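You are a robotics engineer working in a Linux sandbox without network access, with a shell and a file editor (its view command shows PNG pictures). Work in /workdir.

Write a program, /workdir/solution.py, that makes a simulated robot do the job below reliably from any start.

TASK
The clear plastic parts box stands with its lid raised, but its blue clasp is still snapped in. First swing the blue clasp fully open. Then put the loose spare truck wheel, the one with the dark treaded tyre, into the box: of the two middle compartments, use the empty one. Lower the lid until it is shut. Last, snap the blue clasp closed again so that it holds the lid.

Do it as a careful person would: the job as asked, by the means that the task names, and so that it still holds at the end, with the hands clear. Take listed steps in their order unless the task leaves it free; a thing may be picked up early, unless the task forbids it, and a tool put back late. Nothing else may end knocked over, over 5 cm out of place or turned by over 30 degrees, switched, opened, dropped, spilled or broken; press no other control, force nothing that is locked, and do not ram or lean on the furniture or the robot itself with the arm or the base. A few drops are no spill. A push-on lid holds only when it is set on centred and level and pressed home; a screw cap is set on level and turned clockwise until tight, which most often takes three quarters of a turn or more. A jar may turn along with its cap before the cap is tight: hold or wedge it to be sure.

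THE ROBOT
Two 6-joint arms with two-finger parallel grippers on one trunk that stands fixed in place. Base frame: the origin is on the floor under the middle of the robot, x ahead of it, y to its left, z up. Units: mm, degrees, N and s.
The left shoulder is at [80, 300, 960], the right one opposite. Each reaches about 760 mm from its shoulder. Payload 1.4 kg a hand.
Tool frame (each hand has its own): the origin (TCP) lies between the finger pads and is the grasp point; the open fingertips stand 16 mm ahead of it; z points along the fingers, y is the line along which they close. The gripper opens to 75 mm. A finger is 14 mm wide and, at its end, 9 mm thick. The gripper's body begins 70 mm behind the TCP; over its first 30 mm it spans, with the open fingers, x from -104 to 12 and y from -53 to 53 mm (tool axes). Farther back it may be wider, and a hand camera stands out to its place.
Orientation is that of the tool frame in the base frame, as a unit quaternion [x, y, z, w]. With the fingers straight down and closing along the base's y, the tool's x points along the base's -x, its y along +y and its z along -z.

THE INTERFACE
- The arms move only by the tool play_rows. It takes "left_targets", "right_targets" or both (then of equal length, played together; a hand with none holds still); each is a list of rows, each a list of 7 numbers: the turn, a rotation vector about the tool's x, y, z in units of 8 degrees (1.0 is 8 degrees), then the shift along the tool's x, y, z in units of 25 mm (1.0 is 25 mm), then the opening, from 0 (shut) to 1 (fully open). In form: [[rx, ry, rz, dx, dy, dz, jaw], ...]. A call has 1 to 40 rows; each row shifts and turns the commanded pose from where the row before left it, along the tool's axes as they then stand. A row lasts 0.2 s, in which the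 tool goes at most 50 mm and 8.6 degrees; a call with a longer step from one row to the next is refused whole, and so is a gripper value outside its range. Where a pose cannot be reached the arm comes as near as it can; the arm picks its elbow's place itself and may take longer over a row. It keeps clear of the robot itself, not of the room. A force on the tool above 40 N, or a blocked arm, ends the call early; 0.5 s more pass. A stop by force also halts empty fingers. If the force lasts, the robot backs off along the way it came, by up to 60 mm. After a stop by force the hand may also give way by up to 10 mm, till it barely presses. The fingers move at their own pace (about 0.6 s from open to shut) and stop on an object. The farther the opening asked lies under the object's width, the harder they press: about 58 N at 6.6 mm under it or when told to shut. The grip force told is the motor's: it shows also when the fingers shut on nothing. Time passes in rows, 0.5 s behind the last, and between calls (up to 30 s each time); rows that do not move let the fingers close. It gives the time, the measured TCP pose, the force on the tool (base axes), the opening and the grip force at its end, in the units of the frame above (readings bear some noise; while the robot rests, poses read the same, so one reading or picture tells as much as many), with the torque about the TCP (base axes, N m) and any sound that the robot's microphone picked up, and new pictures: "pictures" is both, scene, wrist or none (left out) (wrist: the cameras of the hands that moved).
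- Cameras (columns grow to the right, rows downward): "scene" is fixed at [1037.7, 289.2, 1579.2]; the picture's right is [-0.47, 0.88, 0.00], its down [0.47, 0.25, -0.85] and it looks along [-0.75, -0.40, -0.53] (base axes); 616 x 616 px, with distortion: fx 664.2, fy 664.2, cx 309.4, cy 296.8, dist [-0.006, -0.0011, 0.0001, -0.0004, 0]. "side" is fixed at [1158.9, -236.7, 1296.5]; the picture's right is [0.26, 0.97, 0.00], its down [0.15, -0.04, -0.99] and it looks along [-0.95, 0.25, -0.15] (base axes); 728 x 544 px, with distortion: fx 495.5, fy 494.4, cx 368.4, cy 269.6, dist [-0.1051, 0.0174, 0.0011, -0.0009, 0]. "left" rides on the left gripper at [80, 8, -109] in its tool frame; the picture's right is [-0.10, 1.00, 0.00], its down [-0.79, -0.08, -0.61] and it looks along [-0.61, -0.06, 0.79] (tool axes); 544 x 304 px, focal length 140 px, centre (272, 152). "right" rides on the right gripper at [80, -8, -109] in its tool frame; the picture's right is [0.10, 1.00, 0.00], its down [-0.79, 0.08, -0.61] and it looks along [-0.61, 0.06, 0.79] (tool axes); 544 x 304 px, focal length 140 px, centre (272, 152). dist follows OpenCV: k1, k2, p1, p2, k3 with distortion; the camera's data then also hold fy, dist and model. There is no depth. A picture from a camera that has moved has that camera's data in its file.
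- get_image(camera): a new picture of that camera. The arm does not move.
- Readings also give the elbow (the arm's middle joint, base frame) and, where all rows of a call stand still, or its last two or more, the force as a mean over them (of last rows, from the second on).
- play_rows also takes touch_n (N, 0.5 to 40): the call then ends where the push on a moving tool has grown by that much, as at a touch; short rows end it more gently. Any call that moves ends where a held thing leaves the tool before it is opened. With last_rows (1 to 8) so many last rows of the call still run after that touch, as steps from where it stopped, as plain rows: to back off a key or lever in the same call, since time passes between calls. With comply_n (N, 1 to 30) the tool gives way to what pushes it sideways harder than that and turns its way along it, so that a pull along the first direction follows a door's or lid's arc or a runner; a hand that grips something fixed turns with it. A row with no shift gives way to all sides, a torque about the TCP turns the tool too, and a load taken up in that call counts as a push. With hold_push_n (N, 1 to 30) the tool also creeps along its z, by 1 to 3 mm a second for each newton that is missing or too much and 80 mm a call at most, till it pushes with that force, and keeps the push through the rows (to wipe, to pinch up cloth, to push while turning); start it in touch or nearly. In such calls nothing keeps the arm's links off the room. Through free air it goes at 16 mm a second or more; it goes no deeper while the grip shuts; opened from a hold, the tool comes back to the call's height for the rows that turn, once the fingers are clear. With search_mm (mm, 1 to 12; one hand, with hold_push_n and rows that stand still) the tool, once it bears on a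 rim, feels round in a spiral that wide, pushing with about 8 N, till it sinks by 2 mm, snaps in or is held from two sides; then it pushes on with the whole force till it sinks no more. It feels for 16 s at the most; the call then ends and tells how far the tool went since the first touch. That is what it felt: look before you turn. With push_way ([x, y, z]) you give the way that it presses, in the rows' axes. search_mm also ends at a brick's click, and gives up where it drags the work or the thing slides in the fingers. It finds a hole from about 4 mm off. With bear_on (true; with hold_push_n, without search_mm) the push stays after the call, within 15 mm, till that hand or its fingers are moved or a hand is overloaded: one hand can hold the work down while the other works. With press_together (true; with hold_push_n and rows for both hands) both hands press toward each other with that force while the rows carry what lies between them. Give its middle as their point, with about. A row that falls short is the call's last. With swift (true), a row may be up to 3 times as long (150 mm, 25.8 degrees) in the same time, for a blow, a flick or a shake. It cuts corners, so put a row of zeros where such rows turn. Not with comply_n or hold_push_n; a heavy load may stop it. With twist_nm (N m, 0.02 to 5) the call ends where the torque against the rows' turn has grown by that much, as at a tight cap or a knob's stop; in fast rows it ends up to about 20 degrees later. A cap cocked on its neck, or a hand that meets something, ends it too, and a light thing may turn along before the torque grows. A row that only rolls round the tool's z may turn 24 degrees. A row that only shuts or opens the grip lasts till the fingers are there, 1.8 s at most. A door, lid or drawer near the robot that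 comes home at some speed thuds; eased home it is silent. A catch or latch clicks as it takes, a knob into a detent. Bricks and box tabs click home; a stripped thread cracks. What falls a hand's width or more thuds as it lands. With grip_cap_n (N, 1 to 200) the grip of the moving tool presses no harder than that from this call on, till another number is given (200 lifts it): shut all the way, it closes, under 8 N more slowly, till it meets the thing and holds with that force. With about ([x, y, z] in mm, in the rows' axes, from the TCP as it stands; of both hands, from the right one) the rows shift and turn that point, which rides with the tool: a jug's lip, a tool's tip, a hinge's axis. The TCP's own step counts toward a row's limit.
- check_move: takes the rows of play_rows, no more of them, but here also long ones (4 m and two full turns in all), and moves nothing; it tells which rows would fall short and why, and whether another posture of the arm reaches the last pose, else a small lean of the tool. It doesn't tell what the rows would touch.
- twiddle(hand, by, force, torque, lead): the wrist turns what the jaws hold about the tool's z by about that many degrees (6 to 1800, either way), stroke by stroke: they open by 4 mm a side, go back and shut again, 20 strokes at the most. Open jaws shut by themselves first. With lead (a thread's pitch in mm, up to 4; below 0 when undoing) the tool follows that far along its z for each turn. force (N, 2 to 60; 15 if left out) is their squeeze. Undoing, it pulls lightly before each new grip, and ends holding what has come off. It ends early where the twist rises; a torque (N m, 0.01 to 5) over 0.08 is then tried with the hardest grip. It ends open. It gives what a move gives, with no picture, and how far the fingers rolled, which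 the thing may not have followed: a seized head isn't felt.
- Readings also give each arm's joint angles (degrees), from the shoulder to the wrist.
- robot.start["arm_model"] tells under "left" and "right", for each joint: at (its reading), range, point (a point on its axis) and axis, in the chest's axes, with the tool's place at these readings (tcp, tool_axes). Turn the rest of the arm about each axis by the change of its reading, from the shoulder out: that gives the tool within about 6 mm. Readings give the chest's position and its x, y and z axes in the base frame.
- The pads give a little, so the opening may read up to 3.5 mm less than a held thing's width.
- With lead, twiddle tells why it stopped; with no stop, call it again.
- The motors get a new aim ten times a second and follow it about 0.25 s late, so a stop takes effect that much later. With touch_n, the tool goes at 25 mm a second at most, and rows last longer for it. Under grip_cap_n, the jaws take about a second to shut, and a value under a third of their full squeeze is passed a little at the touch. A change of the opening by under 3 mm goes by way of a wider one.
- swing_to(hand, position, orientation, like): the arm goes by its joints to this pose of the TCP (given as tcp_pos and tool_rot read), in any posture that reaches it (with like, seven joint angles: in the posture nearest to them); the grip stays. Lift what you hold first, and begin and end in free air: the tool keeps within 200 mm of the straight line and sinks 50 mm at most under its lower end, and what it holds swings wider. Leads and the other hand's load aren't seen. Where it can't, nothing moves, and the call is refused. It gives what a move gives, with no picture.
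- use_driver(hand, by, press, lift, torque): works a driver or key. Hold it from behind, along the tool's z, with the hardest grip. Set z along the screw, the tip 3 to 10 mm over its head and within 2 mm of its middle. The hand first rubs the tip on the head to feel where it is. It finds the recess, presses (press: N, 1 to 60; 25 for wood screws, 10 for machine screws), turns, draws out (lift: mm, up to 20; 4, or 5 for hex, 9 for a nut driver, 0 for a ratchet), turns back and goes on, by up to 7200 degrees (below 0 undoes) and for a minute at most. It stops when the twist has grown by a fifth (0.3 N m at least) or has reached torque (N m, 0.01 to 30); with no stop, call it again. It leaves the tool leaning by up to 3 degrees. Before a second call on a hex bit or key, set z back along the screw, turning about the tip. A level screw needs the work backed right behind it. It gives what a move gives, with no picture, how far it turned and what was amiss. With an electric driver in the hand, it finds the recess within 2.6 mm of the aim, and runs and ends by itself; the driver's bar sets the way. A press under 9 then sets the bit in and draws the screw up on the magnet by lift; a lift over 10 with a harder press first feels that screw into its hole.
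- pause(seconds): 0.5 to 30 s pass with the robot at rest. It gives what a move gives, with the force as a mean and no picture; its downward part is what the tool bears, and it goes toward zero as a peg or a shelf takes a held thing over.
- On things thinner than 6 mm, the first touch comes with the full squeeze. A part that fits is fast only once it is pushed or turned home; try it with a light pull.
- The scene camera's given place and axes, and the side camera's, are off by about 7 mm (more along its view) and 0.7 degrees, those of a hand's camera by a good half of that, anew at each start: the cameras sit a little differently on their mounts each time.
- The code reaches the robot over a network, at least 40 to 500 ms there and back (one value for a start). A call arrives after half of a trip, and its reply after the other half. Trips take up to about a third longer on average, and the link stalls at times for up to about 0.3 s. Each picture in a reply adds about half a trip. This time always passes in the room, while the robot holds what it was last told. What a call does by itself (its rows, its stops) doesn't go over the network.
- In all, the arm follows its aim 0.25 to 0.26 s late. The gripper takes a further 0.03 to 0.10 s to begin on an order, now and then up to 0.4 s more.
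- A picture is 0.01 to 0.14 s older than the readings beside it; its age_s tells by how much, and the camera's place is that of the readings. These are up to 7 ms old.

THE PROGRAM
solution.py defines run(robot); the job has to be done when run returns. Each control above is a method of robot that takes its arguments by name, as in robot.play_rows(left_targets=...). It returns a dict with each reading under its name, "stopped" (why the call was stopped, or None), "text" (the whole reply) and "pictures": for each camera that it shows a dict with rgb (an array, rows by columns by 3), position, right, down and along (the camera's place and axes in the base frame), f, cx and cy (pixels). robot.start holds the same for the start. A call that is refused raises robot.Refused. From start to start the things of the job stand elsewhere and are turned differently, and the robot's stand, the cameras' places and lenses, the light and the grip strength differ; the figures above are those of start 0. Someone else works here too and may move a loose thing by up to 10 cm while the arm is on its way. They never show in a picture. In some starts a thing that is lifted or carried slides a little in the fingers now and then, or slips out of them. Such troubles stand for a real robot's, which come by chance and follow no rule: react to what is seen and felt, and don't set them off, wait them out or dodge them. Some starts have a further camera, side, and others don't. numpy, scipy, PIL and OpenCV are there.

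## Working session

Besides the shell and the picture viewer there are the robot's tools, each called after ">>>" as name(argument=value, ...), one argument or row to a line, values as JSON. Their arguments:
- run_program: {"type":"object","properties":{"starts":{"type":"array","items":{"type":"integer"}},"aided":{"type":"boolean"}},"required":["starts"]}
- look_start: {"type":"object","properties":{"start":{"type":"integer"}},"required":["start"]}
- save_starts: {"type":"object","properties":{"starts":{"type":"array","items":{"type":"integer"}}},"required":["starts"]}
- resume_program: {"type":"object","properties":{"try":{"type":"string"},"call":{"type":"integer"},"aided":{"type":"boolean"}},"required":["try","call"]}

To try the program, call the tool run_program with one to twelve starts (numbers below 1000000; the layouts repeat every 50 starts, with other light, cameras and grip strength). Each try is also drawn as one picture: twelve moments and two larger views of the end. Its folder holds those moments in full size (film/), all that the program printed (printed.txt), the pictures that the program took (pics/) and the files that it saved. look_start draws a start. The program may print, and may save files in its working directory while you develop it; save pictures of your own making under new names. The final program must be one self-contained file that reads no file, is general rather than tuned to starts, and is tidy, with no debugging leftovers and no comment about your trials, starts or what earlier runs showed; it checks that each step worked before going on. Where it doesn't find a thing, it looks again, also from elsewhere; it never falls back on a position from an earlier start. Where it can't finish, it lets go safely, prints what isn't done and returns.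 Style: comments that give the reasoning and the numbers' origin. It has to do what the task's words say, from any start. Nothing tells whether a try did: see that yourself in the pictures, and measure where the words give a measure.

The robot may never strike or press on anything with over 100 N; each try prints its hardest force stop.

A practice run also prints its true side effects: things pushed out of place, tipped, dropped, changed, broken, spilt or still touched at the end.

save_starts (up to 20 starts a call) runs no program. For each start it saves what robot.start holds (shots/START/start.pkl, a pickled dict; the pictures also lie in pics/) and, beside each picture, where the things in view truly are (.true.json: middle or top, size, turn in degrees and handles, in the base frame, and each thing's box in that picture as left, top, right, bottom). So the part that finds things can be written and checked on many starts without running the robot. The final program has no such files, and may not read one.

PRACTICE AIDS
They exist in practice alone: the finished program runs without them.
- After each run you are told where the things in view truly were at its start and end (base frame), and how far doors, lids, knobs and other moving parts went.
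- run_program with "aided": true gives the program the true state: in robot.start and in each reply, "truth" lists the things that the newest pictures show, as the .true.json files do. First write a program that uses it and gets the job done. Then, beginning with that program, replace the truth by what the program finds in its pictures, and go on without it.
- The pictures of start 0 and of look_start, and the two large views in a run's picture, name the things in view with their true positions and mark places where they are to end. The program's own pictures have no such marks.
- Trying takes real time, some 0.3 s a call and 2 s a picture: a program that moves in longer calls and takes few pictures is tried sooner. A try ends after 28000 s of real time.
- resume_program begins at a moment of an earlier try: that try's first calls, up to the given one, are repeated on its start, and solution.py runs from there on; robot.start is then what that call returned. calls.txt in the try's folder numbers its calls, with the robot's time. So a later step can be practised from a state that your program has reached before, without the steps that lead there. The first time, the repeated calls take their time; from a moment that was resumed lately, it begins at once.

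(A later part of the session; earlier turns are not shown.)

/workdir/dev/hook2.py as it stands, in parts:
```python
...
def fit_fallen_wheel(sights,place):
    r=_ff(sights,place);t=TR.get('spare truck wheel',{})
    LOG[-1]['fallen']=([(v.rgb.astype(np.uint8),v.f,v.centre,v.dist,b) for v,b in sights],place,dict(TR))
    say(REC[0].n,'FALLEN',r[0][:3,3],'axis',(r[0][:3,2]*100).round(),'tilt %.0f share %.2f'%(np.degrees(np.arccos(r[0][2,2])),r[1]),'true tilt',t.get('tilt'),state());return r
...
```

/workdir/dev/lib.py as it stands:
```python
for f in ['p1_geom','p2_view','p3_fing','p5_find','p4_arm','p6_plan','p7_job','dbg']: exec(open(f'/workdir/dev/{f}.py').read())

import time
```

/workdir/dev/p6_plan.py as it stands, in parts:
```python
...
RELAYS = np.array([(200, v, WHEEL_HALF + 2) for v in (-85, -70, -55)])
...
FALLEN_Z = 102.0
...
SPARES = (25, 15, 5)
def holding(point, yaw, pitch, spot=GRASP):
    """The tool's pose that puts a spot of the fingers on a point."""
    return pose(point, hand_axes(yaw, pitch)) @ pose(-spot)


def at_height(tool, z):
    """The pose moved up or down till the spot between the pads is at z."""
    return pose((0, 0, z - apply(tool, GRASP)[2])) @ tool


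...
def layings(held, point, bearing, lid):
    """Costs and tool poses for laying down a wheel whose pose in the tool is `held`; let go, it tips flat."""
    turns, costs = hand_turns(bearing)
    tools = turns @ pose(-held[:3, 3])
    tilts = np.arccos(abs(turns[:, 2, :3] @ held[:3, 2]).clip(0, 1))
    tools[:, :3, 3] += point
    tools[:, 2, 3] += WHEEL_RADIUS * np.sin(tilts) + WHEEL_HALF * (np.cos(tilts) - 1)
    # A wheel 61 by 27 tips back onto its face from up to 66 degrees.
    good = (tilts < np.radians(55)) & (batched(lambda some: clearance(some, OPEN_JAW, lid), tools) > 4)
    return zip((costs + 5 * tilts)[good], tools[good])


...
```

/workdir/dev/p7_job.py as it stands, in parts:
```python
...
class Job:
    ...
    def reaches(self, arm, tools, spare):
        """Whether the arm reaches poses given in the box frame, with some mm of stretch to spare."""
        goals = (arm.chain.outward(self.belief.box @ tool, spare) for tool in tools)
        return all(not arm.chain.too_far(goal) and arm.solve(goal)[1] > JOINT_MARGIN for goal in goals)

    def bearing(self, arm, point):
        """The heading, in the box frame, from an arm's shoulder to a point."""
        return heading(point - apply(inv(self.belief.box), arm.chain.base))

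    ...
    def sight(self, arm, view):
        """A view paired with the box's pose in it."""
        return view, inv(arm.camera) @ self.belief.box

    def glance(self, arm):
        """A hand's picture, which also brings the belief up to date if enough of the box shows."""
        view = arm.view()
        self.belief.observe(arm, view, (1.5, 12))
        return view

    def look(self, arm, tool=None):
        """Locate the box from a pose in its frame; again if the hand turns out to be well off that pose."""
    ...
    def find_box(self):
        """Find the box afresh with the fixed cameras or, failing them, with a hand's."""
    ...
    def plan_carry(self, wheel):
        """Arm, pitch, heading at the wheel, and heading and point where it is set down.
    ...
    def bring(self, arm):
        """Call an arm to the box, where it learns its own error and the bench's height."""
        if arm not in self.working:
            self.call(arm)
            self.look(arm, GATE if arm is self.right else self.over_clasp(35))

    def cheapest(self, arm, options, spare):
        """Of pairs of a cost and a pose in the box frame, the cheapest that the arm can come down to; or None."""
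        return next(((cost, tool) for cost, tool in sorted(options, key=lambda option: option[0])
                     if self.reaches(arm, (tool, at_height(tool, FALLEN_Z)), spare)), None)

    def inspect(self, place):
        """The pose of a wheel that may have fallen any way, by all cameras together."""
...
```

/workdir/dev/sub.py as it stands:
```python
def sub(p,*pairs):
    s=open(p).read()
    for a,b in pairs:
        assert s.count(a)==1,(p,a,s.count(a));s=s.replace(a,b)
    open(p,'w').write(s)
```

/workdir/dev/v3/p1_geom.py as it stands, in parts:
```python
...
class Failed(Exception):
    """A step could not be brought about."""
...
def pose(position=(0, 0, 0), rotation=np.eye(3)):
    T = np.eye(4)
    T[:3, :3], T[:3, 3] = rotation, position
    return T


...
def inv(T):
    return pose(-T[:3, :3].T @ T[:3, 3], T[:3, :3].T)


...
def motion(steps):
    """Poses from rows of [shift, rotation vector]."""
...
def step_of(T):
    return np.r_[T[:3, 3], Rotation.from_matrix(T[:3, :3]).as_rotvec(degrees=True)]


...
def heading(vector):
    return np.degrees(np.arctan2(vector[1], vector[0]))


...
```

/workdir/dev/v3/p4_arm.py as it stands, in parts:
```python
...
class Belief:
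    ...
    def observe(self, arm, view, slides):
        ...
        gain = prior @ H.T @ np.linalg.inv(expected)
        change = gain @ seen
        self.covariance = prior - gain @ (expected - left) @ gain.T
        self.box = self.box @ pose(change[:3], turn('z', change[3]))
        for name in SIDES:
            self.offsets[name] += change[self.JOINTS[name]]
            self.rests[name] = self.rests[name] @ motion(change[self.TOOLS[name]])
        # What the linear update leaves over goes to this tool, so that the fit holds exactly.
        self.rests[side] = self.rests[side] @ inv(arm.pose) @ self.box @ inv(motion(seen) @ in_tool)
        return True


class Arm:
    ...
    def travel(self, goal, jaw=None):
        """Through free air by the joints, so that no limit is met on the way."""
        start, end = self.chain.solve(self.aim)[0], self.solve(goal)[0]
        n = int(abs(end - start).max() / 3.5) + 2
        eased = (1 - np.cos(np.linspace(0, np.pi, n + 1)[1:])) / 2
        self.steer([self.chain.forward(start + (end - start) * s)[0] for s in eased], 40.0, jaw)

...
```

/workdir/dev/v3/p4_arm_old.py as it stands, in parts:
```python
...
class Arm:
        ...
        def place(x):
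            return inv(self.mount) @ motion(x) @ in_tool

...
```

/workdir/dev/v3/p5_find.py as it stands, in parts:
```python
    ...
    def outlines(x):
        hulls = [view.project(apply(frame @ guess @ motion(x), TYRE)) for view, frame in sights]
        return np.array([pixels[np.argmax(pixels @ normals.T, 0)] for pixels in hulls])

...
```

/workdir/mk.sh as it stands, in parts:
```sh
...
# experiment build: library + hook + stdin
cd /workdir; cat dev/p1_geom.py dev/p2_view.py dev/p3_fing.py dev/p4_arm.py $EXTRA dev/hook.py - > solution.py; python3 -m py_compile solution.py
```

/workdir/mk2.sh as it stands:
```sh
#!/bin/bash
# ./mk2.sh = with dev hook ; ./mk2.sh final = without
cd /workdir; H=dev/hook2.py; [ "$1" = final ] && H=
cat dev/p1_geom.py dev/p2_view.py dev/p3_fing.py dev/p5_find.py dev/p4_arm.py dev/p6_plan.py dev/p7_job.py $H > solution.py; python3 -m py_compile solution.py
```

>>> run_program(
  starts=[219,234,237,201,211,226,238,244],
  aided=true,
)

```text
start 219: the program ran to its end; ended at 341 s after 176 calls; force stops 0; side effects: none; picture: runs/022_start219/film.png
truly, at the start (base frame, mm): parts box clasp middle [457.0, 114.0, 891.0], turned to 0.0 degrees (shut 0.0, open 70.0); spare truck wheel middle [652.0, 320.0, 874.0], turned -147.0 degrees; middle right compartment top [542.0, -13.0, 863.0], turned -148.0 degrees; parts box lid middle [650.0, -101.0, 1042.0], turned to 85.0 degrees (shut 0.0, open 105.0); washer middle [494.0, 102.0, 865.0], turned -147.0 degrees; nut middle [579.0, 140.0, 868.0], turned -147.0 degrees; washer middle [491.0, 68.0, 865.0], turned -147.0 degrees; nut middle [568.0, 115.0, 868.0], turned -122.0 degrees; nut middle [558.0, 89.0, 868.0], turned -97.0 degrees; washer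 middle [489.0, 33.0, 865.0], turned -147.0 degrees; ball bearing middle [626.0, 52.0, 867.0], turned -147.0 degrees; clear parts box middle [580.0, 11.0, 878.0], turned -148.0 degrees; blue spare wheel hub middle [666.0, -71.0, 873.0], turned -127.0 degrees; ball bearing middle [612.0, 19.0, 867.0], turned -147.0 degrees; grey spare wheel hub middle [671.0, -21.0, 873.0], turned -147.0 degrees; sponge middle [795.0, -350.0, 876.0]
truly, at the end (base frame, mm): parts box clasp middle [459.0, 117.0, 891.0], turned to 0.0 degrees (shut 0.0, open 70.0); spare truck wheel middle [550.0, -13.0, 878.0], turned -17.0 degrees; middle right compartment top [543.0, -11.0, 863.0], turned -149.0 degrees; parts box lid middle [649.0, -100.0, 1042.0], turned to 84.8 degrees (shut 0.0, open 105.0); washer middle [495.0, 104.0, 865.0], turned -147.0 degrees; nut middle [581.0, 142.0, 868.0], turned -150.0 degrees; nut middle [550.0, 112.0, 868.0], turned -97.0 degrees
truly, parts that move: parts box clasp turns from 0 (shut) to 70 (open) degrees: 0 at the start, 0 to 0 on the way, 0 at the end; parts box lid turns from 0 (shut) to 105 (open) degrees: 85 at the start, 84.8 to 85 on the way, 84.8 at the end
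Trying to stow: staged drop.
Trying to stow: staged drop.
Trying to stow: staged drop.
STOWED

start 234: the program ran to its end; ended at 178 s after 83 calls; force stops 0; side effects: none; picture: runs/022_start234/film.png
truly, at the start (base frame, mm): parts box clasp middle [460.0, 53.0, 891.0], turned to 0.0 degrees (shut 0.0, open 70.0); spare truck wheel middle [528.0, 257.0, 874.0], turned -135.0 degrees; middle right compartment top [545.0, -74.0, 863.0], turned -148.0 degrees; parts box lid middle [653.0, -162.0, 1042.0], turned to 85.0 degrees (shut 0.0, open 105.0); washer middle [497.0, 41.0, 865.0], turned -147.0 degrees; nut middle [582.0, 79.0, 868.0], turned -147.0 degrees; washer middle [492.0, -28.0, 865.0], turned -147.0 degrees; nut middle [571.0, 54.0, 868.0], turned -122.0 degrees; washer middle [494.0, 7.0, 865.0], turned -147.0 degrees; clear parts box middle [583.0, -50.0, 878.0], turned -148.0 degrees; nut middle [561.0, 28.0, 868.0], turned -97.0 degrees; blue spare wheel hub middle [669.0, -132.0, 873.0], turned -127.0 degrees; ball bearing middle [615.0, -42.0, 867.0], turned -147.0 degrees; sponge middle [745.0, -350.0, 876.0]; grey spare wheel hub middle [674.0, -82.0, 873.0], turned -147.0 degrees; ball bearing middle [629.0, -9.0, 867.0], turned -147.0 degrees
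truly, at the end (base frame, mm): parts box clasp middle [462.0, 52.0, 891.0], turned to 0.0 degrees (shut 0.0, open 70.0); spare truck wheel middle [547.0, -57.0, 878.0], turned 167.0 degrees; middle right compartment top [547.0, -75.0, 863.0], turned -148.0 degrees; parts box lid middle [654.0, -163.0, 1042.0], turned to 84.8 degrees (shut 0.0, open 105.0)
truly, parts that move: parts box clasp turns from 0 (shut) to 70 (open) degrees: 0 at the start, 0 to 0 on the way, 0 at the end; parts box lid turns from 0 (shut) to 105 (open) degrees: 85 at the start, 84.8 to 85 on the way, 84.8 at the end
Trying to stow: staged drop.
Trying to stow: staged drop.
STOWED

start 237: the program ran to its end; ended at 387 s after 176 calls; force stops 0; side effects: none; picture: runs/022_start237/film.png
truly, at the start (base frame, mm): parts box clasp middle [407.0, 15.0, 891.0], turned to 0.0 degrees (shut 0.0, open 70.0); spare truck wheel middle [513.0, 294.0, 874.0], turned 94.0 degrees; middle right compartment top [492.0, -112.0, 863.0], turned -148.0 degrees; parts box lid middle [600.0, -200.0, 1042.0], turned to 85.0 degrees (shut 0.0, open 105.0); washer middle [439.0, -66.0, 865.0], turned -147.0 degrees; clear parts box middle [530.0, -88.0, 878.0], turned -148.0 degrees; blue spare wheel hub middle [616.0, -170.0, 873.0], turned -127.0 degrees; washer middle [441.0, -31.0, 865.0], turned -147.0 degrees; ball bearing middle [562.0, -80.0, 867.0], turned -147.0 degrees; grey spare wheel hub middle [621.0, -120.0, 873.0], turned -147.0 degrees; nut middle [529.0, 41.0, 868.0], turned -147.0 degrees; washer middle [444.0, 3.0, 865.0], turned -147.0 degrees; nut middle [518.0, 16.0, 868.0], turned -122.0 degrees; ball bearing middle [576.0, -47.0, 867.0], turned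 -147.0 degrees; nut middle [508.0, -10.0, 868.0], turned -97.0 degrees; sponge middle [745.0, -250.0, 876.0]
truly, at the end (base frame, mm): parts box clasp middle [409.0, 17.0, 891.0], turned to 0.0 degrees (shut 0.0, open 70.0); spare truck wheel middle [499.0, -114.0, 878.0], turned 99.0 degrees; middle right compartment top [494.0, -110.0, 863.0], turned -148.0 degrees; parts box lid middle [601.0, -198.0, 1042.0], turned to 84.8 degrees (shut 0.0, open 105.0); washer middle [441.0, -64.0, 865.0], turned -147.0 degrees; blue spare wheel hub middle [618.0, -168.0, 873.0], turned -127.0 degrees; clear parts box middle [532.0, -86.0, 878.0], turned -148.0 degrees
truly, parts that move: parts box clasp turns from 0 (shut) to 70 (open) degrees: 0 at the start, 0 to 0 on the way, 0 at the end; parts box lid turns from 0 (shut) to 105 (open) degrees: 85 at the start, 84.8 to 85 on the way, 84.8 at the end
Trying to stow: staged drop.
Trying to stow: staged drop.
Trying to stow: staged drop.
STOWED

start 201: the program ran to its end; ended at 313 s after 151 calls; force stops 0; side effects: none; picture: runs/022_start201/film.png
truly, at the start (base frame, mm): parts box clasp middle [457.0, 8.0, 891.0], turned to 0.0 degrees (shut 0.0, open 70.0); spare truck wheel middle [629.0, 162.0, 874.0], turned -28.0 degrees; middle right compartment top [542.0, -119.0, 863.0], turned -148.0 degrees; parts box lid middle [650.0, -207.0, 1042.0], turned to 85.0 degrees (shut 0.0, open 105.0); washer middle [489.0, -73.0, 865.0], turned -147.0 degrees; clear parts box middle [580.0, -95.0, 878.0], turned -148.0 degrees; washer middle [491.0, -38.0, 865.0], turned -147.0 degrees; blue spare wheel hub middle [666.0, -177.0, 873.0], turned -127.0 degrees; ball bearing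 middle [612.0, -87.0, 867.0], turned -147.0 degrees; washer middle [494.0, -4.0, 865.0], turned -147.0 degrees; grey spare wheel hub middle [671.0, -127.0, 873.0], turned -147.0 degrees; nut middle [558.0, -17.0, 868.0], turned -97.0 degrees; nut middle [579.0, 34.0, 868.0], turned -147.0 degrees; ball bearing middle [626.0, -54.0, 867.0], turned -147.0 degrees; nut middle [568.0, 9.0, 868.0], turned -122.0 degrees; sponge middle [795.0, -300.0, 876.0]
truly, at the end (base frame, mm): parts box clasp middle [457.0, 8.0, 891.0], turned to 0.0 degrees (shut 0.0, open 70.0); spare truck wheel middle [549.0, -121.0, 878.0], turned -12.0 degrees; middle right compartment top [542.0, -119.0, 863.0], turned -148.0 degrees; parts box lid middle [649.0, -207.0, 1042.0], turned to 84.8 degrees (shut 0.0, open 105.0); washer middle [491.0, -73.0, 865.0], turned -158.0 degrees
truly, parts that move: parts box clasp turns from 0 (shut) to 70 (open) degrees: 0 at the start, 0 to 0 on the way, 0 at the end; parts box lid turns from 0 (shut) to 105 (open) degrees: 85 at the start, 84.8 to 85 on the way, 84.8 at the end
Trying to stow: staged drop.
Trying to stow: staged drop.
STOWED

start 211: the program ran to its end; ended at 638 s after 261 calls; force stops 0; side effects: none; picture: runs/022_start211/film.png
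truly, at the start (base frame, mm): parts box clasp middle [407.0, -56.0, 891.0], turned to 0.0 degrees (shut 0.0, open 70.0); spare truck wheel middle [623.0, 80.0, 874.0], turned 71.0 degrees; middle right compartment top [492.0, -183.0, 863.0], turned -148.0 degrees; parts box lid middle [600.0, -271.0, 1042.0], turned to 85.0 degrees (shut 0.0, open 105.0); washer middle [439.0, -137.0, 865.0], turned -147.0 degrees; washer middle [441.0, -102.0, 865.0], turned -147.0 degrees; clear parts box middle [530.0, -159.0, 878.0], turned -148.0 degrees; washer middle [444.0, -68.0, 865.0], turned -147.0 degrees; ball bearing middle [562.0, -151.0, 867.0], turned -147.0 degrees; nut middle [508.0, -81.0, 868.0], turned -97.0 degrees; blue spare wheel hub middle [616.0, -241.0, 873.0], turned -127.0 degrees; nut middle [518.0, -55.0, 868.0], turned -122.0 degrees; ball bearing middle [576.0, -118.0, 867.0], turned -147.0 degrees; grey spare wheel hub middle [621.0, -191.0, 873.0], turned -147.0 degrees; nut middle [529.0, -30.0, 868.0], turned -147.0 degrees; failed grey print with shifted layers middle [706.0, 531.0, 867.0], turned 164.0 degrees
truly, at the end (base frame, mm): parts box clasp middle [406.0, -60.0, 891.0], turned to 0.0 degrees (shut 0.0, open 70.0); spare truck wheel middle [500.0, -187.0, 878.0], turned -130.0 degrees; middle right compartment top [492.0, -186.0, 863.0], turned -148.0 degrees; parts box lid middle [600.0, -272.0, 1042.0], turned to 84.5 degrees (shut 0.0, open 105.0); washer middle [439.0, -140.0, 865.0], turned -146.0 degrees; washer middle [440.0, -106.0, 865.0], turned -146.0 degrees; clear parts box middle [530.0, -162.0, 878.0], turned -148.0 degrees; blue spare wheel hub middle [617.0, -242.0, 873.0], turned -126.0 degrees; ball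 bearing middle [561.0, -153.0, 867.0], turned -146.0 degrees; washer middle [443.0, -71.0, 865.0], turned -146.0 degrees; grey spare wheel hub middle [621.0, -193.0, 873.0], turned -146.0 degrees; nut middle [507.0, -83.0, 868.0], turned -96.0 degrees
truly, parts that move: parts box clasp turns from 0 (shut) to 70 (open) degrees: 0 at the start, 0 to 0 on the way, 0 at the end; parts box lid turns from 0 (shut) to 105 (open) degrees: 85 at the start, 84.5 to 85 on the way, 84.5 at the end
Trying to stow: staged drop.
Trying to stow: staged drop.
Trying to stow: staged drop.
Trying to stow: the fingers missed the wheel.
STOWED

start 226: the program ran to its end; ended at 596 s after 218 calls; force stops 0; side effects: none; picture: runs/022_start226/film.png
truly, at the start (base frame, mm): parts box clasp middle [407.0, -60.0, 891.0], turned to 0.0 degrees (shut 0.0, open 70.0); spare truck wheel middle [499.0, 141.0, 874.0], turned 130.0 degrees; middle right compartment top [492.0, -187.0, 863.0], turned -148.0 degrees; parts box lid middle [600.0, -275.0, 1042.0], turned to 85.0 degrees (shut 0.0, open 105.0); washer middle [439.0, -141.0, 865.0], turned -147.0 degrees; washer middle [441.0, -106.0, 865.0], turned -147.0 degrees; clear parts box middle [530.0, -163.0, 878.0], turned -148.0 degrees; washer middle [444.0, -72.0, 865.0], turned -147.0 degrees; ball bearing middle [562.0, -155.0, 867.0], turned -147.0 degrees; nut middle [508.0, -85.0, 868.0], turned -97.0 degrees; blue spare wheel hub middle [616.0, -245.0, 873.0], turned -127.0 degrees; nut middle [518.0, -59.0, 868.0], turned -122.0 degrees; ball bearing middle [576.0, -122.0, 867.0], turned -147.0 degrees; grey spare wheel hub middle [621.0, -195.0, 873.0], turned -147.0 degrees; nut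 middle [529.0, -34.0, 868.0], turned -147.0 degrees; failed grey print with shifted layers middle [706.0, 581.0, 867.0], turned 164.0 degrees
truly, at the end (base frame, mm): parts box clasp middle [430.0, -51.0, 891.0], turned to 0.0 degrees (shut 0.0, open 70.0); spare truck wheel middle [480.0, -107.0, 878.0], turned -176.0 degrees; middle right compartment top [506.0, -183.0, 863.0], turned -152.0 degrees; parts box lid middle [605.0, -275.0, 1042.0], turned to 83.3 degrees (shut 0.0, open 105.0); washer middle [442.0, -126.0, 865.0], turned -137.0 degrees; clear parts box middle [546.0, -162.0, 878.0], turned -152.0 degrees; blue spare wheel hub middle [625.0, -249.0, 873.0], turned -130.0 degrees; washer middle [445.0, -81.0, 865.0], turned -147.0 degrees; ball bearing middle [575.0, -156.0, 867.0], turned -150.0 degrees
truly, parts that move: parts box clasp turns from 0 (shut) to 70 (open) degrees: 0 at the start, 0 to 0 on the way, 0 at the end; parts box lid turns from 0 (shut) to 105 (open) degrees: 85 at the start, 83.3 to 85 on the way, 83.3 at the end
Trying to stow: staged drop.
Trying to stow: staged drop.
Trying to stow: the fingers missed the wheel.
Trying to stow: the fingers missed the wheel.
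Trying to stow: there is no way to take the fallen wheel.
Trying to stow: there is no way to take the fallen wheel.
Trying to stow: there is no way to take the fallen wheel.
Trying to stow: there is no way to take the fallen wheel.
Trying to stow: there is no way to take the fallen wheel.
Trying to stow: the right hand does not see the box.

start 238: the program ran to its end; ended at 589 s after 239 calls; force stops 0; side effects: none; picture: runs/022_start238/film.png
truly, at the start (base frame, mm): parts box clasp middle [407.0, 19.0, 891.0], turned to 0.0 degrees (shut 0.0, open 70.0); spare truck wheel middle [582.0, 259.0, 874.0], turned -157.0 degrees; middle right compartment top [492.0, -108.0, 863.0], turned -148.0 degrees; parts box lid middle [600.0, -196.0, 1042.0], turned to 85.0 degrees (shut 0.0, open 105.0); washer middle [439.0, -62.0, 865.0], turned -147.0 degrees; clear parts box middle [530.0, -84.0, 878.0], turned -148.0 degrees; blue spare wheel hub middle [616.0, -166.0, 873.0], turned -127.0 degrees; washer middle [441.0, -27.0, 865.0], turned -147.0 degrees; ball bearing middle [562.0, -76.0, 867.0], turned -147.0 degrees; nut middle [529.0, 45.0, 868.0], turned -147.0 degrees; grey spare wheel hub middle [621.0, -116.0, 873.0], turned -147.0 degrees; washer middle [444.0, 7.0, 865.0], turned -147.0 degrees; nut middle [518.0, 20.0, 868.0], turned -122.0 degrees; ball bearing middle [576.0, -43.0, 867.0], turned -147.0 degrees; nut middle [508.0, -6.0, 868.0], turned -97.0 degrees; sponge middle [745.0, -250.0, 876.0]
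truly, at the end (base frame, mm): parts box clasp middle [407.0, 19.0, 891.0], turned to 0.0 degrees (shut 0.0, open 70.0); spare truck wheel middle [499.0, 15.0, 893.0], turned 112.0 degrees; middle right compartment top [492.0, -108.0, 863.0], turned -148.0 degrees; parts box lid middle [599.0, -196.0, 1042.0], turned to 84.9 degrees (shut 0.0, open 105.0); washer middle [439.0, -62.0, 865.0], turned -147.0 degrees; clear parts box middle [530.0, -84.0, 878.0], turned -148.0 degrees; blue spare wheel hub middle [616.0, -166.0, 873.0], turned -127.0 degrees
truly, parts that move: parts box clasp turns from 0 (shut) to 70 (open) degrees: 0 at the start, 0 to 0 on the way, 0 at the end; parts box lid turns from 0 (shut) to 105 (open) degrees: 85 at the start, 84.9 to 85 on the way, 84.9 at the end
Trying to stow: staged drop.
Trying to stow: the fingers missed the wheel.
Trying to stow: the fingers missed the wheel.
Trying to stow: staged drop.
Trying to stow: staged drop.
Trying to stow: the left hand does not see the box.
Trying to stow: the left hand does not see the box.
Trying to stow: the left hand does not see the box.
Trying to stow: the left hand does not see the box.
Trying to stow: the left hand does not see the box.

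start 244: the program ran to its end; ended at 91 s after 36 calls; force stops 0; side effects: none; picture: runs/022_start244/film.png
truly, at the start (base frame, mm): parts box clasp middle [407.0, 174.0, 891.0], turned to 0.0 degrees (shut 0.0, open 70.0); spare truck wheel middle [487.0, 323.0, 874.0], turned -153.0 degrees; middle right compartment top [492.0, 47.0, 863.0], turned -148.0 degrees; parts box lid middle [600.0, -41.0, 1042.0], turned to 85.0 degrees (shut 0.0, open 105.0); washer middle [444.0, 162.0, 865.0], turned -147.0 degrees; nut middle [529.0, 200.0, 868.0], turned -147.0 degrees; nut middle [518.0, 175.0, 868.0], turned -122.0 degrees; washer middle [441.0, 128.0, 865.0], turned -147.0 degrees; nut middle [508.0, 149.0, 868.0], turned -97.0 degrees; washer middle [439.0, 93.0, 865.0], turned -147.0 degrees; ball bearing middle [576.0, 112.0, 867.0], turned -147.0 degrees; clear parts box middle [530.0, 71.0, 878.0], turned -148.0 degrees; ball bearing middle [562.0, 79.0, 867.0], turned -147.0 degrees; grey spare wheel hub middle [621.0, 39.0, 873.0], turned -147.0 degrees; sponge middle [745.0, -300.0, 876.0]; white USB test lamp middle [747.0, 302.0, 864.0], turned 105.0 degrees
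truly, at the end (base frame, mm): parts box clasp middle [407.0, 174.0, 891.0], turned to 0.0 degrees (shut 0.0, open 70.0); spare truck wheel middle [500.0, 50.0, 878.0], turned -157.0 degrees; middle right compartment top [492.0, 47.0, 863.0], turned -148.0 degrees; parts box lid middle [600.0, -41.0, 1042.0], turned to 85.0 degrees (shut 0.0, open 105.0); washer middle [444.0, 162.0, 865.0], turned -147.0 degrees; nut middle [529.0, 200.0, 868.0], turned -147.0 degrees; washer middle [441.0, 128.0, 865.0], turned -147.0 degrees; nut middle [518.0, 175.0, 868.0], turned -122.0 degrees; nut middle [508.0, 149.0, 868.0], turned -97.0 degrees; washer middle [439.0, 93.0, 865.0], turned -147.0 degrees
truly, parts that move: parts box clasp turns from 0 (shut) to 70 (open) degrees: 0 at the start, 0 to 0 on the way, 0 at the end; parts box lid turns from 0 (shut) to 105 (open) degrees: 85 at the start, 85 to 85 on the way, 85 at the end
Trying to stow: staged drop.
STOWED
```

```bash
cd /workdir; cp dev/p[1-7]_*.py dev/v3/; grep -v -e search_box -e find_box -e search_wheel -e lid_angle -e "stow_wheel RAISED" runs/022_start238/dbg.txt | cut -c1-150 | tail -32; echo; grep " obs" runs/022_start226/dbg.txt | cut -c1-120 | tail -8; grep -e FALLEN -e pick -e "0 35" runs/022_start226/dbg.txt | cut -c1-170 | head -14
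```

```text
172 fit_wheel d [-0.1 -0.2  0.8  0.1  0.1] 0.98
172 wheel_near (R . [202.4 -85.4  13.4]) -> [203.3 -83.7  14.3] 
174 obs r 1 591:0.80/591:0.80 n1.0 d [ 0.3 -0.2  0.7] at [204. -78.  65.] | c 0.0 l 84.9 box [530.0, -84.0] -148.0 w [202.6 -85.3  14. ]
174 fit_wheel d [-0.1 -1.2  0.5  0.2 -0.1] 1.00
174 wheel_near (R . [203.3 -83.7  14.3]) -> [203.2 -83.9  14. ] 
180 grip (R 0 35 6) -> None w 59.3
INJECT at [102.6 -23.3  68.5]
183 grip (R 75) -> None w 74.5
183 carry RAISED Failed('staged drop')
184 grip (R 75) -> None w 74.5
191 find_wheel () -> [108.4 -13.   13.5] 
191 plan_carry ([108.4 -13.   13.5]) -> None 
195 obs l 1 460:0.64/457:0.64/60:0.14 n3.7 d [-7.8 -4.4 16.5] at [181.  48. 134.] | c 0.0 l 84.9 box [530.0, -84.0] -148.0 w [100.4 -26.2  33. ]
197 obs l 0 200:0.36/76:0.15/73:0.13 n3.1 d [0. 0. 0.] at [183.  55. 113.] | c 0.0 l 84.9 box [530.0, -84.0] -148.0 w [100.4 -26.2  33. ]
197 recover RAISED Failed('the left hand does not see the box')
198 grip (L 75) -> None w 75.1
203 find_wheel () -> [108.4 -13.   13.5] 
207 obs l 0 135:0.22/2:0.01/94:0.16 n4.0 d [0. 0. 0.] at [188.  53. 117.] | c 0.0 l 84.9 box [530.0, -84.0] -148.0 w [100.4 -26.2  33. ]
207 recover RAISED Failed('the left hand does not see the box')
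208 grip (L 75) -> None w 75.1
213 find_wheel () -> [108.4 -13.1  13.5] 
217 obs l 0 103:0.19/91:0.16/91:0.16 n0.2 d [0. 0. 0.] at [185.  52. 120.] | c 0.0 l 84.9 box [530.0, -84.0] -148.0 w [100.4 -26.2  33. ]
217 recover RAISED Failed('the left hand does not see the box')
218 grip (L 75) -> None w 75.1
223 find_wheel () -> [108.4 -13.1  13.5] 
227 obs l 0 125:0.19/112:0.23/0:0.00 n3.8 d [0. 0. 0.] at [187.  53. 117.] | c 0.0 l 84.9 box [530.0, -84.0] -148.0 w [100.4 -26.2  33. ]
227 recover RAISED Failed('the left hand does not see the box')
228 grip (L 75) -> None w 75.1
233 find_wheel () -> [108.5 -13.   13.5] 
237 obs l 0 88:0.16/88:0.16/88:0.16 n0.0 d [0. 0. 0.] at [188.  53. 118.] | c 0.0 l 84.9 box [530.0, -84.0] -148.0 w [100.4 -26.2  33. ]
237 recover RAISED Failed('the left hand does not see the box')
238 grip (L 75) -> None w 75.1

174 obs r 1 1373:0.80/1373:0.80/1373:0.80 n1.0 d [-2.  -0.8  3.7] at [ 78.  35. 119.] | c 0.0 l 83.3 box [546.0, -162.0]
185 obs r 1 525:0.57/525:0.57/525:0.57 n0.5 d [  2.7 -11.7  -0.8] at [  0. 179. 171.] | c 0.0 l 83.3 box [546.0, -162.0]
187 obs r 1 1355:0.77/1355:0.77/1358:0.77 n1.2 d [-0.4 -2.9  6.3] at [ 79.  33. 122.] | c 0.0 l 83.3 box [546.0, -162.0]
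198 obs r 1 529:0.59/529:0.59/528:0.59 n0.4 d [ 3.7 -5.9 -2.9] at [  1. 184. 170.] | c 0.0 l 83.3 box [546.0, -162.0] -1
200 obs r 1 1377:0.80/1377:0.80/1020:0.59 n1.0 d [ 2.3 -0.2  9.1] at [ 82.  36. 124.] | c 0.0 l 83.3 box [546.0, -162.0]
211 obs r 1 528:0.58/146:0.29/438:0.48 n0.4 d [2.9 7.6 3.4] at [  0. 197. 176.] | c 0.0 l 83.3 box [546.0, -162.0] -152.
213 obs r 1 1405:0.76/306:0.24/483:0.27 n0.3 d [23.2 10.9 25. ] at [102.  48. 141.] | c 0.0 l 83.3 box [546.0, -162.0] -
215 obs r 0 537:0.33/389:0.21/6:0.25 n4.4 d [0. 0. 0.] at [ 71.  35. 106.] | c 0.0 l 83.3 box [546.0, -162.0] -152.0 w [
27 grip (R 0 35 6) -> None w 59.8
50 FALLEN [13.  34.7 34.2] axis [100.   6.   2.] tilt 89 share 0.83 true tilt 90 | c 0.0 l 85.0 box [530.0, -163.0] -148.0 w [12.3 34.8 35. ]
   pick right z [ -0. -26. -97.] y [100.  -0.   0.] at [12.8 34.7 49.2] gap 8.3 laid tilt 43
60 grip (R 0 35 6) -> None w 26.2
79 grip (R 0 35 6) -> None w 59.8
97 FALLEN [72.3 40.9 35.4] axis [57. -0. 82.] tilt 35 share 0.67 true tilt 145 | c 0.0 l 84.9 box [530.0, -163.0] -148.0 w [71.8 41.2 35. ]
   pick right z [ 16. -21. -97.] y [ 39.  91. -13.] at [72.3 40.9 35.4] gap 4.1 laid tilt 1
104 grip (R 0 35 6) -> None w 62.1
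120 FALLEN [71.7 38.9 35.7] axis [56.  1. 83.] tilt 34 share 0.75 true tilt 144 | c 0.0 l 84.9 box [530.0, -163.0] -148.0 w [71.5 39.  35. ]
   pick right z [ 16. -21. -97.] y [ 40.  91. -13.] at [73.4 39.  38.1] gap 5.1 laid tilt 0
128 grip (R 0 35 6) -> None w 0.0
144 FALLEN [79.8 32.3 17.4] axis [ -6.  -4. 100.] tilt 4 share 0.65 true tilt 180 | c 0.0 l 83.3 box [546.0, -162.0] -152.0 w [79.5 32.5 18. ]
159 FALLEN [79.9 32.3 17.3] axis [ -5.  -3. 100.] tilt 3 share 0.65 true tilt 180 | c 0.0 l 83.3 box [546.0, -162.0] -152.0 w [79.5 32.5 18. ]
174 FALLEN [79.8 32.1 17.5] axis [ -4.  -3. 100.] tilt 3 share 0.67 true tilt 180 | c 0.0 l 83.3 box [546.0, -162.0] -152.0 w [79.5 32.5 18. ]
```

```bash
cd /workdir; cat > tmp/drift.py <<'E'
exec(open('/workdir/dev/lib.py').read());import sys
L=pickle.load(open(sys.argv[1]+'/log.pkl','rb'))
for e in L:
    if 'belief' in e:
        side=e['args']['camera'];p=e['pictures'][side];box,cam=e['belief']
        rd=pose(p['position'],np.array([p['right'],p['down'],p['along']]).T)
        d=step_of(cam@inv(rd))[3:]
        print(e['n'],side[0],'box',box[:3,3].round(),'%.1f'%heading(box[:3,0]),'cam d',(cam-rd)[:3,3].round(),d.round(1),'det %.5f %.5f'%(np.linalg.det(box[:3,:3]),np.linalg.det(cam[:3,:3])))
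E
python3 tmp/drift.py runs/022_start226 | tail -32
```

```text
41 l box [ 524. -162.  859.] 122.6 cam d [-8. 16. -1.] [-0.5  5.5  0.9] det 1.00000 1.00000
46 r box [ 529. -162.  859.] 122.2 cam d [ 1.  3. -2.] [-0.   2.4 -1.5] det 1.00000 1.00000
48 r box [ 529. -163.  859.] 122.0 cam d [ 0.  4. -2.] [ 0.2  2.5 -1.3] det 1.00000 1.00000
50 r box [ 528. -164.  859.] 121.9 cam d [ 1.  2. -2.] [-0.7  1.8 -1.8] det 1.00000 1.00000
52 r box [ 526. -163.  859.] 121.9 cam d [-2.  3. -2.] [-1.3  1.8 -1.9] det 1.00000 1.00000
62 r box [ 526. -164.  859.] 122.1 cam d [ 6. -1. -8.] [-1.4  2.1 -1.7] det 1.00000 1.00000
70 r box [ 526. -164.  859.] 122.0 cam d [-0. -0. -5.] [-1.6  1.2 -1.7] det 1.00000 1.00000
72 r box [ 526. -164.  859.] 121.9 cam d [-1. -0. -4.] [-1.7  1.4 -1.7] det 1.00000 1.00000
93 r box [ 529. -162.  860.] 121.8 cam d [ 0.  5. -2.] [ 0.1  2.4 -1.8] det 1.00000 1.00000
95 r box [ 529. -163.  859.] 121.5 cam d [ 1.  6. -2.] [ 0.2  2.7 -1.6] det 1.00000 1.00000
97 r box [ 527. -163.  859.] 121.6 cam d [-0.  2. -2.] [-1.3  1.7 -1.9] det 1.00000 1.00000
99 r box [ 525. -163.  859.] 121.7 cam d [-8. -2. -4.] [-1.7  1.7 -1.9] det 1.00000 1.00000
116 r box [ 528. -162.  859.] 121.8 cam d [-2.  5. -2.] [ 0.1  2.3 -1.9] det 1.00000 1.00000
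118 r box [ 528. -163.  859.] 121.7 cam d [-2.  5. -3.] [ 0.2  2.4 -1.7] det 1.00000 1.00000
120 r box [ 526. -163.  859.] 121.9 cam d [-0.  0. -1.] [-0.9  1.7 -1.4] det 1.00000 1.00000
122 r box [ 525. -162.  859.] 122.0 cam d [-7. -1. -4.] [-1.7  1.7 -1.6] det 1.00000 1.00000
140 r box [ 543. -160.  860.] 117.7 cam d [-1.  4. -2.] [ 0.1  2.4 -1.7] det 1.00000 1.00000
142 r box [ 543. -162.  859.] 117.5 cam d [-0.  4. -1.] [ 0.1  2.6 -1.5] det 1.00000 1.00000
144 r box [ 542. -162.  859.] 117.5 cam d [-1.  3. -2.] [-1.3  1.7 -2. ] det 1.00000 1.00000
155 r box [ 545. -159.  860.] 117.4 cam d [ 1.  6. -1.] [ 0.1  2.4 -1.9] det 1.00000 1.00000
157 r box [ 545. -160.  860.] 117.3 cam d [ 1.  7. -1.] [ 0.2  2.4 -1.8] det 1.00000 1.00001
159 r box [ 544. -161.  860.] 117.5 cam d [ 0.  5. -1.] [-1.3  1.6 -2.2] det 1.00000 1.00004
170 r box [ 548. -157.  859.] 117.4 cam d [ 4.  9. -2.] [ 0.1  2.5 -2. ] det 1.00000 1.00013
172 r box [ 548. -158.  860.] 117.3 cam d [ 4. 10. -1.] [ 0.1  2.6 -1.8] det 1.00000 1.00038
174 r box [ 547. -159.  859.] 117.5 cam d [ 4.  6. -2.] [-1.5  1.6 -2.1] det 1.00000 1.00115
185 r box [ 554. -155.  859.] 117.5 cam d [ 9. 11. -2.] [ 0.1  2.3 -2. ] det 1.00000 1.00345
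187 r box [ 553. -157.  859.] 117.7 cam d [10.  7. -1.] [-1.4  1.7 -1.8] det 1.00000 1.01039
198 r box [ 557. -154.  862.] 117.6 cam d [10. 10.  2.] [ 0.1  2.5 -1.8] det 1.00000 1.03148
200 r box [ 556. -155.  861.] 117.8 cam d [7. 9. 7.] [-1.5  1.6 -1.8] det 1.00000 1.09745
211 r box [ 558. -151.  863.] 117.6 cam d [-14.   4.  17.] [-0.1  2.6 -1.8] det 1.00000 1.32177
213 r box [ 558. -152.  863.] 117.6 cam d [-50.  11.  64.] [-1.5  1.8 -1.7] det 1.00000 2.30922
215 r box [ 558. -152.  863.] 117.6 cam d [-49.  13.  64.] [-1.4  1.9 -1.7] det 1.00000 2.30922
```

```bash
cd /workdir; python3 - <<'E'
exec(open('/workdir/dev/sub.py').read())
sub('dev/p4_arm.py',("""        self.rests[side] = self.rests[side] @ inv(arm.pose) @ self.box @ inv(motion(seen) @ in_tool)
""","""        # It is built anew from its step: rounding errors would else triple with every look.
        self.rests[side] = motion(step_of(self.rests[side] @ inv(arm.pose) @ self.box @ inv(motion(seen) @ in_tool)))
"""))
E
for d in runs/01[67]*; do echo -n "$(grep -c ' obs l 1' $d/dbg.txt)/$(grep -c ' obs r 1' $d/dbg.txt) "; done; echo; grep -n "self.aim\b.*=\|self.read *=\|self.box *=" dev/p*.py | grep -v old | cut -c1-170
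```

```text
16/10 15/5 14/5 14/5 13/5 15/5 14/5 10/8 16/5 10/11 14/5 14/5 14/10 15/5 16/10 14/6 15/5 15/10 14/5 16/5 
dev/p4_arm.py:94:        self.box = None
dev/p4_arm.py:103:        self.box = pose(box[:3, 3], turn('z', heading(box[:3, 0])))
dev/p4_arm.py:148:        self.box = self.box @ pose(change[:3], turn('z', change[3]))
dev/p4_arm.py:167:        self.aim, self.jaw, self.joints_at_look = self.read.copy(), OPEN_JAW, self.joints
dev/p4_arm.py:177:        self.read = pose(reply[side + '_tcp_pos'], Rotation.from_quat(reply[side + '_tool_rot']).as_matrix())
dev/p4_arm.py:221:                self.aim = self.read.copy()
dev/p4_arm.py:223:            self.aim = aim
dev/p4_arm.py:246:        self.play([self.aim] * rows, jaw, grip_cap_n=force)
dev/p4_arm.py:267:        self.read = view.pose @ inv(self.given_mount)
```

```bash
cd /workdir; ./mk2.sh final; wc -l solution.py; awk 'length>120{print FILENAME":"FNR": "length": "$0}' dev/p[1-7]_{geom,view,fing,arm,find,plan,job}.py 2>/dev/null; python3 - <<'E'
import ast,re,collections
src=open('/workdir/solution.py').read();t=ast.parse(src)
names=collections.Counter(re.findall(r'[A-Za-z_]\w*',re.sub(r'#.*|""".*?"""','',re.sub(r'(?s)""".*?"""','',src))))
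defs=[n.name for n in ast.walk(t) if isinstance(n,(ast.FunctionDef,ast.ClassDef))]
defs+=[x.id for n in ast.walk(t) if isinstance(n,ast.Assign) for tt in n.targets for x in ast.walk(tt) if isinstance(x,ast.Name)]
defs+=[x.attr for n in ast.walk(t) if isinstance(n,ast.Assign) for tt in n.targets for x in ast.walk(tt) if isinstance(x,ast.Attribute)]
defs+=[a.asname or a.name for n in ast.walk(t) if isinstance(n,(ast.Import,ast.ImportFrom)) for a in n.names]
print('once:',sorted({d for d in defs if names[d]<2}))
for f in ast.walk(t):
    if isinstance(f,ast.FunctionDef):
        loads={x.id for x in ast.walk(f) if isinstance(x,ast.Name) and isinstance(x.ctx,ast.Load)}
        st={x.id for x in ast.walk(f) if isinstance(x,ast.Name) and isinstance(x.ctx,ast.Store)}|{a.arg for a in f.args.args}
        u=st-loads-{'_','self'}
        if u: print(f.name,u)
E
grep -n -i "trial\|start [0-9]\|earlier\|debug\|run [0-9]\|open(" solution.py; sed -n '/    def bring/,/    # -- the lid/p' dev/p7_job.py
```

```text
1513 solution.py
dev/p2_view.py:98: 121:             self._ridges[blur] = np.array([cv2.convertScaleAbs(cv2.GaussianBlur(np.float32(m), (0, 0), blur), alpha=blur)
once: ['run']
    def bring(self, arm):
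        """Call an arm to the box, where it learns its own error and the bench's height."""
        if arm not in self.working:
            self.call(arm)
            self.look(arm, GATE if arm is self.right else self.over_clasp(35))

    def cheapest(self, arm, options, spare):
        """Of pairs of a cost and a pose in the box frame, the cheapest that the arm can come down to; or None."""
        return next(((cost, tool) for cost, tool in sorted(options, key=lambda option: option[0])
                     if self.reaches(arm, (tool, at_height(tool, FALLEN_Z)), spare)), None)

    def inspect(self, place):
        """The pose of a wheel that may have fallen any way, by all cameras together."""
        self.find_box()
        looks = ((arm, holding((*place[:2], FALLEN_Z), self.bearing(arm, place), pitch))
                 for pitch in range(15, 61, 5) for arm in self.arms)
        arm, tool = next(((arm, tool) for arm, tool in looks if self.reaches(arm, [tool], SPARES[1])), (None, None))
        if arm is None:
            raise Failed('the wheel is out of reach')
        self.bring(arm)
        wheel, share = fit_fallen_wheel([*self.sights, self.sight(arm, self.look(arm, tool))], place)
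        # Walls and dark parts beside the wheel may hide half of its outlines.
        if share < 0.45:
            raise Failed('the wheel is not to be made out')
        return wheel

    def plan_retrieval(self, wheel):
        """An arm, its grasp of a fallen wheel, and its pose when it lays the wheel on the bench."""
        for spare in SPARES:
            plans = []
            for arm in self.arms:
                grasp = self.cheapest(arm, fallen_grasps(wheel, self.bearing(arm, wheel[:3, 3]), self.lid), spare)
                laid = grasp and self.cheapest(arm, [option for relay in RELAYS for option in layings(
                    inv(grasp[1]) @ wheel, relay, self.bearing(arm, relay), self.lid)], spare)
                if laid:
                    plans.append((grasp[0], arm, grasp[1], laid[1]))
            if plans:
                return min(plans, key=lambda plan: plan[0])[1:]
        raise Failed('there is no way to take the fallen wheel')

    def retrieve(self, wheel):
        """Lift a fallen wheel and lay it on the bench, as level as the hand can turn it. Gives its middle."""
        arm, grasp, laid = self.plan_retrieval(wheel)
        self.bring(arm)
        self.look(arm, at_height(grasp, FALLEN_Z))
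        above = pose((0, 0, 25)) @ self.belief.box @ grasp
        arm.follow([above], 10, jaw=FALLEN_JAW)
        arm.settle(above, 1.2, 4)
        self.take_wheel(arm, self.belief.box @ grasp, 2 * (WHEEL_HALF if stands(wheel) else WHEEL_RADIUS))
        arm.follow([self.belief.box @ at_height(tool, FALLEN_Z) for tool in (grasp, laid)], 12)
        self.glance(arm)
        self.lower(arm, self.belief.box @ laid)
        arm.grip(OPEN_JAW)
        # Back along the fingers first: one of them may be under the wheel.
        arm.nudge(-35 * arm.pose[:3, 2], 5)
        arm.follow([self.belief.box @ at_height(laid, FALLEN_Z)], 12)
        self.belief.doubt(3)
        return np.r_[apply(laid, GRASP)[:2], WHEEL_HALF]

    def recover(self, place):
        """The middle of a wheel that may have fallen any way, once it lies stowed or ready to be carried."""
        wheel = self.inspect(place)
        middle = wheel[:3, 3]
        # A flat wheel's fit leans by up to 5 degrees; this allows for 8.
        if self.is_stowed(middle) or wheel[2, 2] > 0.99 and self.plan_carry(middle):
            return middle
        return self.retrieve(wheel)

    def stow_wheel(self):
        self.lid = self.lid_in(self.sights)
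        if self.lid < 60:
            raise Failed('the lid is not up')
        if self.compartment is None:
            self.compartment = min(COMPARTMENTS, key=lambda c: sum(clutter(*sight, c) for sight in self.sights))
        wheel = self.find_wheel()
        if self.retrying:
            wheel = self.recover(wheel)
        for _ in range(10):
            if self.is_stowed(wheel):
                return
            plan = self.plan_carry(wheel)
            if plan is None:
                wheel = self.recover(wheel)
                continue
            arm, pitch, start, yaw, point = plan
            if arm not in self.working:
                # What the arm learns at the box may change the plan.
                self.bring(arm)
                continue
            wheel, ready = self.hover(arm, wheel, start, pitch)
            if ready:
                self.carry(arm, wheel, start, pitch, yaw, point)
                wheel = self.wheel_near(arm, self.glance(arm), point)
        raise Failed('the wheel does not get into its compartment')

    # -- the lid
```

```bash
cd /workdir; python3 - <<'E'
exec(open('/workdir/dev/sub.py').read())
sub('dev/p2_view.py',("""            self._ridges[blur] = np.array([cv2.convertScaleAbs(cv2.GaussianBlur(np.float32(m), (0, 0), blur), alpha=blur)
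                                           for m in self._ridges[0]])
""","""            blurred = (cv2.GaussianBlur(np.float32(m), (0, 0), blur) for m in self._ridges[0])
            self._ridges[blur] = np.array([cv2.convertScaleAbs(m, alpha=blur) for m in blurred])
"""))
s=open('dev/p7_job.py').read()
a=s.index("    def inspect(self");b=s.index("    def plan_retrieval")
s=s[:a]+'''    def inspect(self, place):
        """The pose of a wheel that may have fallen any way, by all cameras together; None if they disagree."""
        self.find_box()
        for pitch in range(15, 61, 5):
            for arm in self.arms:
                tool = holding((*place[:2], FALLEN_Z), self.bearing(arm, place), pitch)
                if self.reaches(arm, [tool], SPARES[1]):
                    self.bring(arm)
                    arm.travel(self.belief.box @ tool)
                    wheel, share = fit_fallen_wheel([*self.sights, self.sight(arm, self.glance(arm))], place)
                    # Walls and dark parts beside the wheel may hide half of its outlines.
                    return wheel if share > 0.45 else None
        raise Failed('the wheel is out of reach')

'''+s[b:]
open('dev/p7_job.py','w').write(s)
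sub('dev/p7_job.py',("""        self.look(arm, at_height(grasp, FALLEN_Z))
""","""        arm.travel(self.belief.box @ at_height(grasp, FALLEN_Z))
        self.glance(arm)
"""),
("""        wheel = self.inspect(place)
        middle =""","""        wheel = self.inspect(place)
        if wheel is None:
            # On the open bench the close looks before the grasp can still tell whether it lies flat.
            if self.plan_carry(place):
                return place
            raise Failed('the wheel is not to be made out')
        middle ="""),
("""                laid = grasp and self.cheapest(arm, [option for relay in RELAYS for option in layings(
                    inv(grasp[1]) @ wheel, relay, self.bearing(arm, relay), self.lid)], spare)
                if laid:
                    plans.append((grasp[0], arm, grasp[1], laid[1]))
""","""                if grasp is None:
                    continue
                cost, tool = grasp
                ways = [layings(inv(tool) @ wheel, relay, self.bearing(arm, relay), self.lid) for relay in RELAYS]
                laid = self.cheapest(arm, sum(ways, []), spare)
                if laid is not None:
                    plans.append((cost, arm, tool, laid[1]))
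"""))
sub('dev/p6_plan.py',("    return zip((costs + 5 * tilts)[good], tools[good])","    return list(zip((costs + 5 * tilts)[good], tools[good]))"))
E
cat dev/hook3.py; python3 - <<'E'
import json,glob
for i in range(50):
    d=json.load(open(glob.glob(f'/workdir/shots/{i}/pics/*scene*.true.json')[0]));d=d if isinstance(d,list) else d.get('things',d)
    g={x['name']:x for x in d}
    w=g['spare truck wheel']['centre'];b=g['clear parts box']['centre']
    print(i,[int(x) for x in w[:2]+b[:2]],int(((w[0]-b[0])**2+(w[1]-b[1])**2)**.5),end=' | ')
E
```

```text
# ---- fault injection (dev only): fault = start // 1000
import os
FAULT=int(os.getcwd().split('start')[-1])//1000;ONCE=set()
def once(k):
    if k in ONCE: return False
    ONCE.add(k);say('INJECT',k);return True
_sd=Job.set_down
def sd(j,arm,yaw,pitch,point,*r):
    into=abs(point[0])<RIM_U
    if FAULT in(1,2,3,9,10) and (into or FAULT==1) and once('drop'):
        here=j.in_box(arm);end=holding((*point[:2],CARRY_Z),yaw,pitch);way=between(here,end,3,2)
        stop={1:999,2:95,3:-99,9:141,10:50}[FAULT]
        k=next((i for i,T in enumerate(way) if apply(T,GRASP)[0]<=stop),len(way)-1)
        if k: arm.follow([j.belief.box@way[k]],18)
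        arm.grip(75);arm.grip(0,35,6);raise Failed('injected drop')
    if FAULT==8 and into and once('box'):
        arm.follow([j.belief.box@holding((*point[:2],CARRY_Z),yaw,pitch)],18);j.belief.box=j.belief.box@pose((90,-20,0))
    return _sd(j,arm,yaw,pitch,point,*r)
Job.set_down=sd
_fwh=Job.find_wheel
Job.find_wheel=lambda j:_fwh(j)+(np.array([70,-70,0]) if FAULT==4 and once('wheel') else 0)
_ca=Job.carry
def ca(j,arm,wheel,start,*r):
    if FAULT==5 and once('late'): wheel=wheel+turn('z',start)@(0,25,0)
    return _ca(j,arm,wheel,start,*r)
Job.carry=ca
_oc=Job.open_clasp
def oc(j):
    if FAULT==6 and once('box'): j.belief.box=j.belief.box@pose((-92,-15,0),turn('z',3))
    _oc(j)
Job.open_clasp=oc
_ll=Job.lower_lid
def ll(j):
    if FAULT==7 and once('box'): j.call(j.right);j.belief.box=j.belief.box@pose((60,70,0),turn('z',-8))
    _ll(j)
Job.lower_lid=ll
0 [474, 175, 480, -141] 316 | 1 [629, 162, 580, -95] 261 | 2 [626, 257, 580, -33] 293 | 3 [671, 255, 580, -80] 347 | 4 [483, 369, 514, 0] 370 | 5 [552, 386, 582, 50] 337 | 6 [618, 142, 480, -115] 291 | 7 [599, 260, 530, -81] 347 | 8 [519, 243, 576, -50] 298 | 9 [671, 103, 580, -150] 268 | 10 [585, 260, 530, -121] 384 | 11 [623, 80, 530, -159] 256 | 12 [532, 216, 530, -51] 267 | 13 [638, 414, 530, 70] 360 | 14 [493, 411, 530, 45] 367 | 15 [538, 189, 480, -47] 243 | 16 [516, 51, 530, -195] 246 | 17 [692, 197, 580, -52] 273 | 18 [470, 260, 530, -44] 309 | 19 [652, 320, 580, 11] 317 | 20 [482, 104, 530, -174] 282 | 21 [456, 77, 480, -155] 233 | 22 [538, 197, 580, -56] 256 | 23 [436, 127, 480, -128] 258 | 24 [413, 87, 480, -163] 258 | 25 [567, 162, 530, -173] 337 | 26 [499, 141, 530, -163] 305 | 27 [651, 172, 530, -135] 329 | 28 [423, 209, 480, -147] 360 | 29 [533, 359, 530, 88] 271 | 30 [559, 168, 530, -97] 266 | 31 [533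, 401, 530, 28] 373 | 32 [629, 262, 580, -72] 337 | 33 [602, 282, 580, -47] 329 | 34 [528, 257, 583, -50] 311 | 35 [574, 68, 530, -189] 260 | 36 [524, 177, 580, -169] 350 | 37 [513, 294, 530, -88] 382 | 38 [582, 259, 530, -84] 346 | 39 [521, 301, 530, -58] 359 | 40 [515, 189, 580, -183] 377 | 41 [647, 213, 530, -13] 254 | 42 [617, 388, 580, 55] 335 | 43 [550, 187, 530, -93] 280 | 44 [487, 323, 530, 71] 255 | 45 [479, 212, 530, -24] 241 | 46 [529, 46, 530, -237] 283 | 47 [580, 270, 562, 0] 270 | 48 [605, 266, 580, -121] 387 | 49 [694, 255, 580, -37] 313 | 
```

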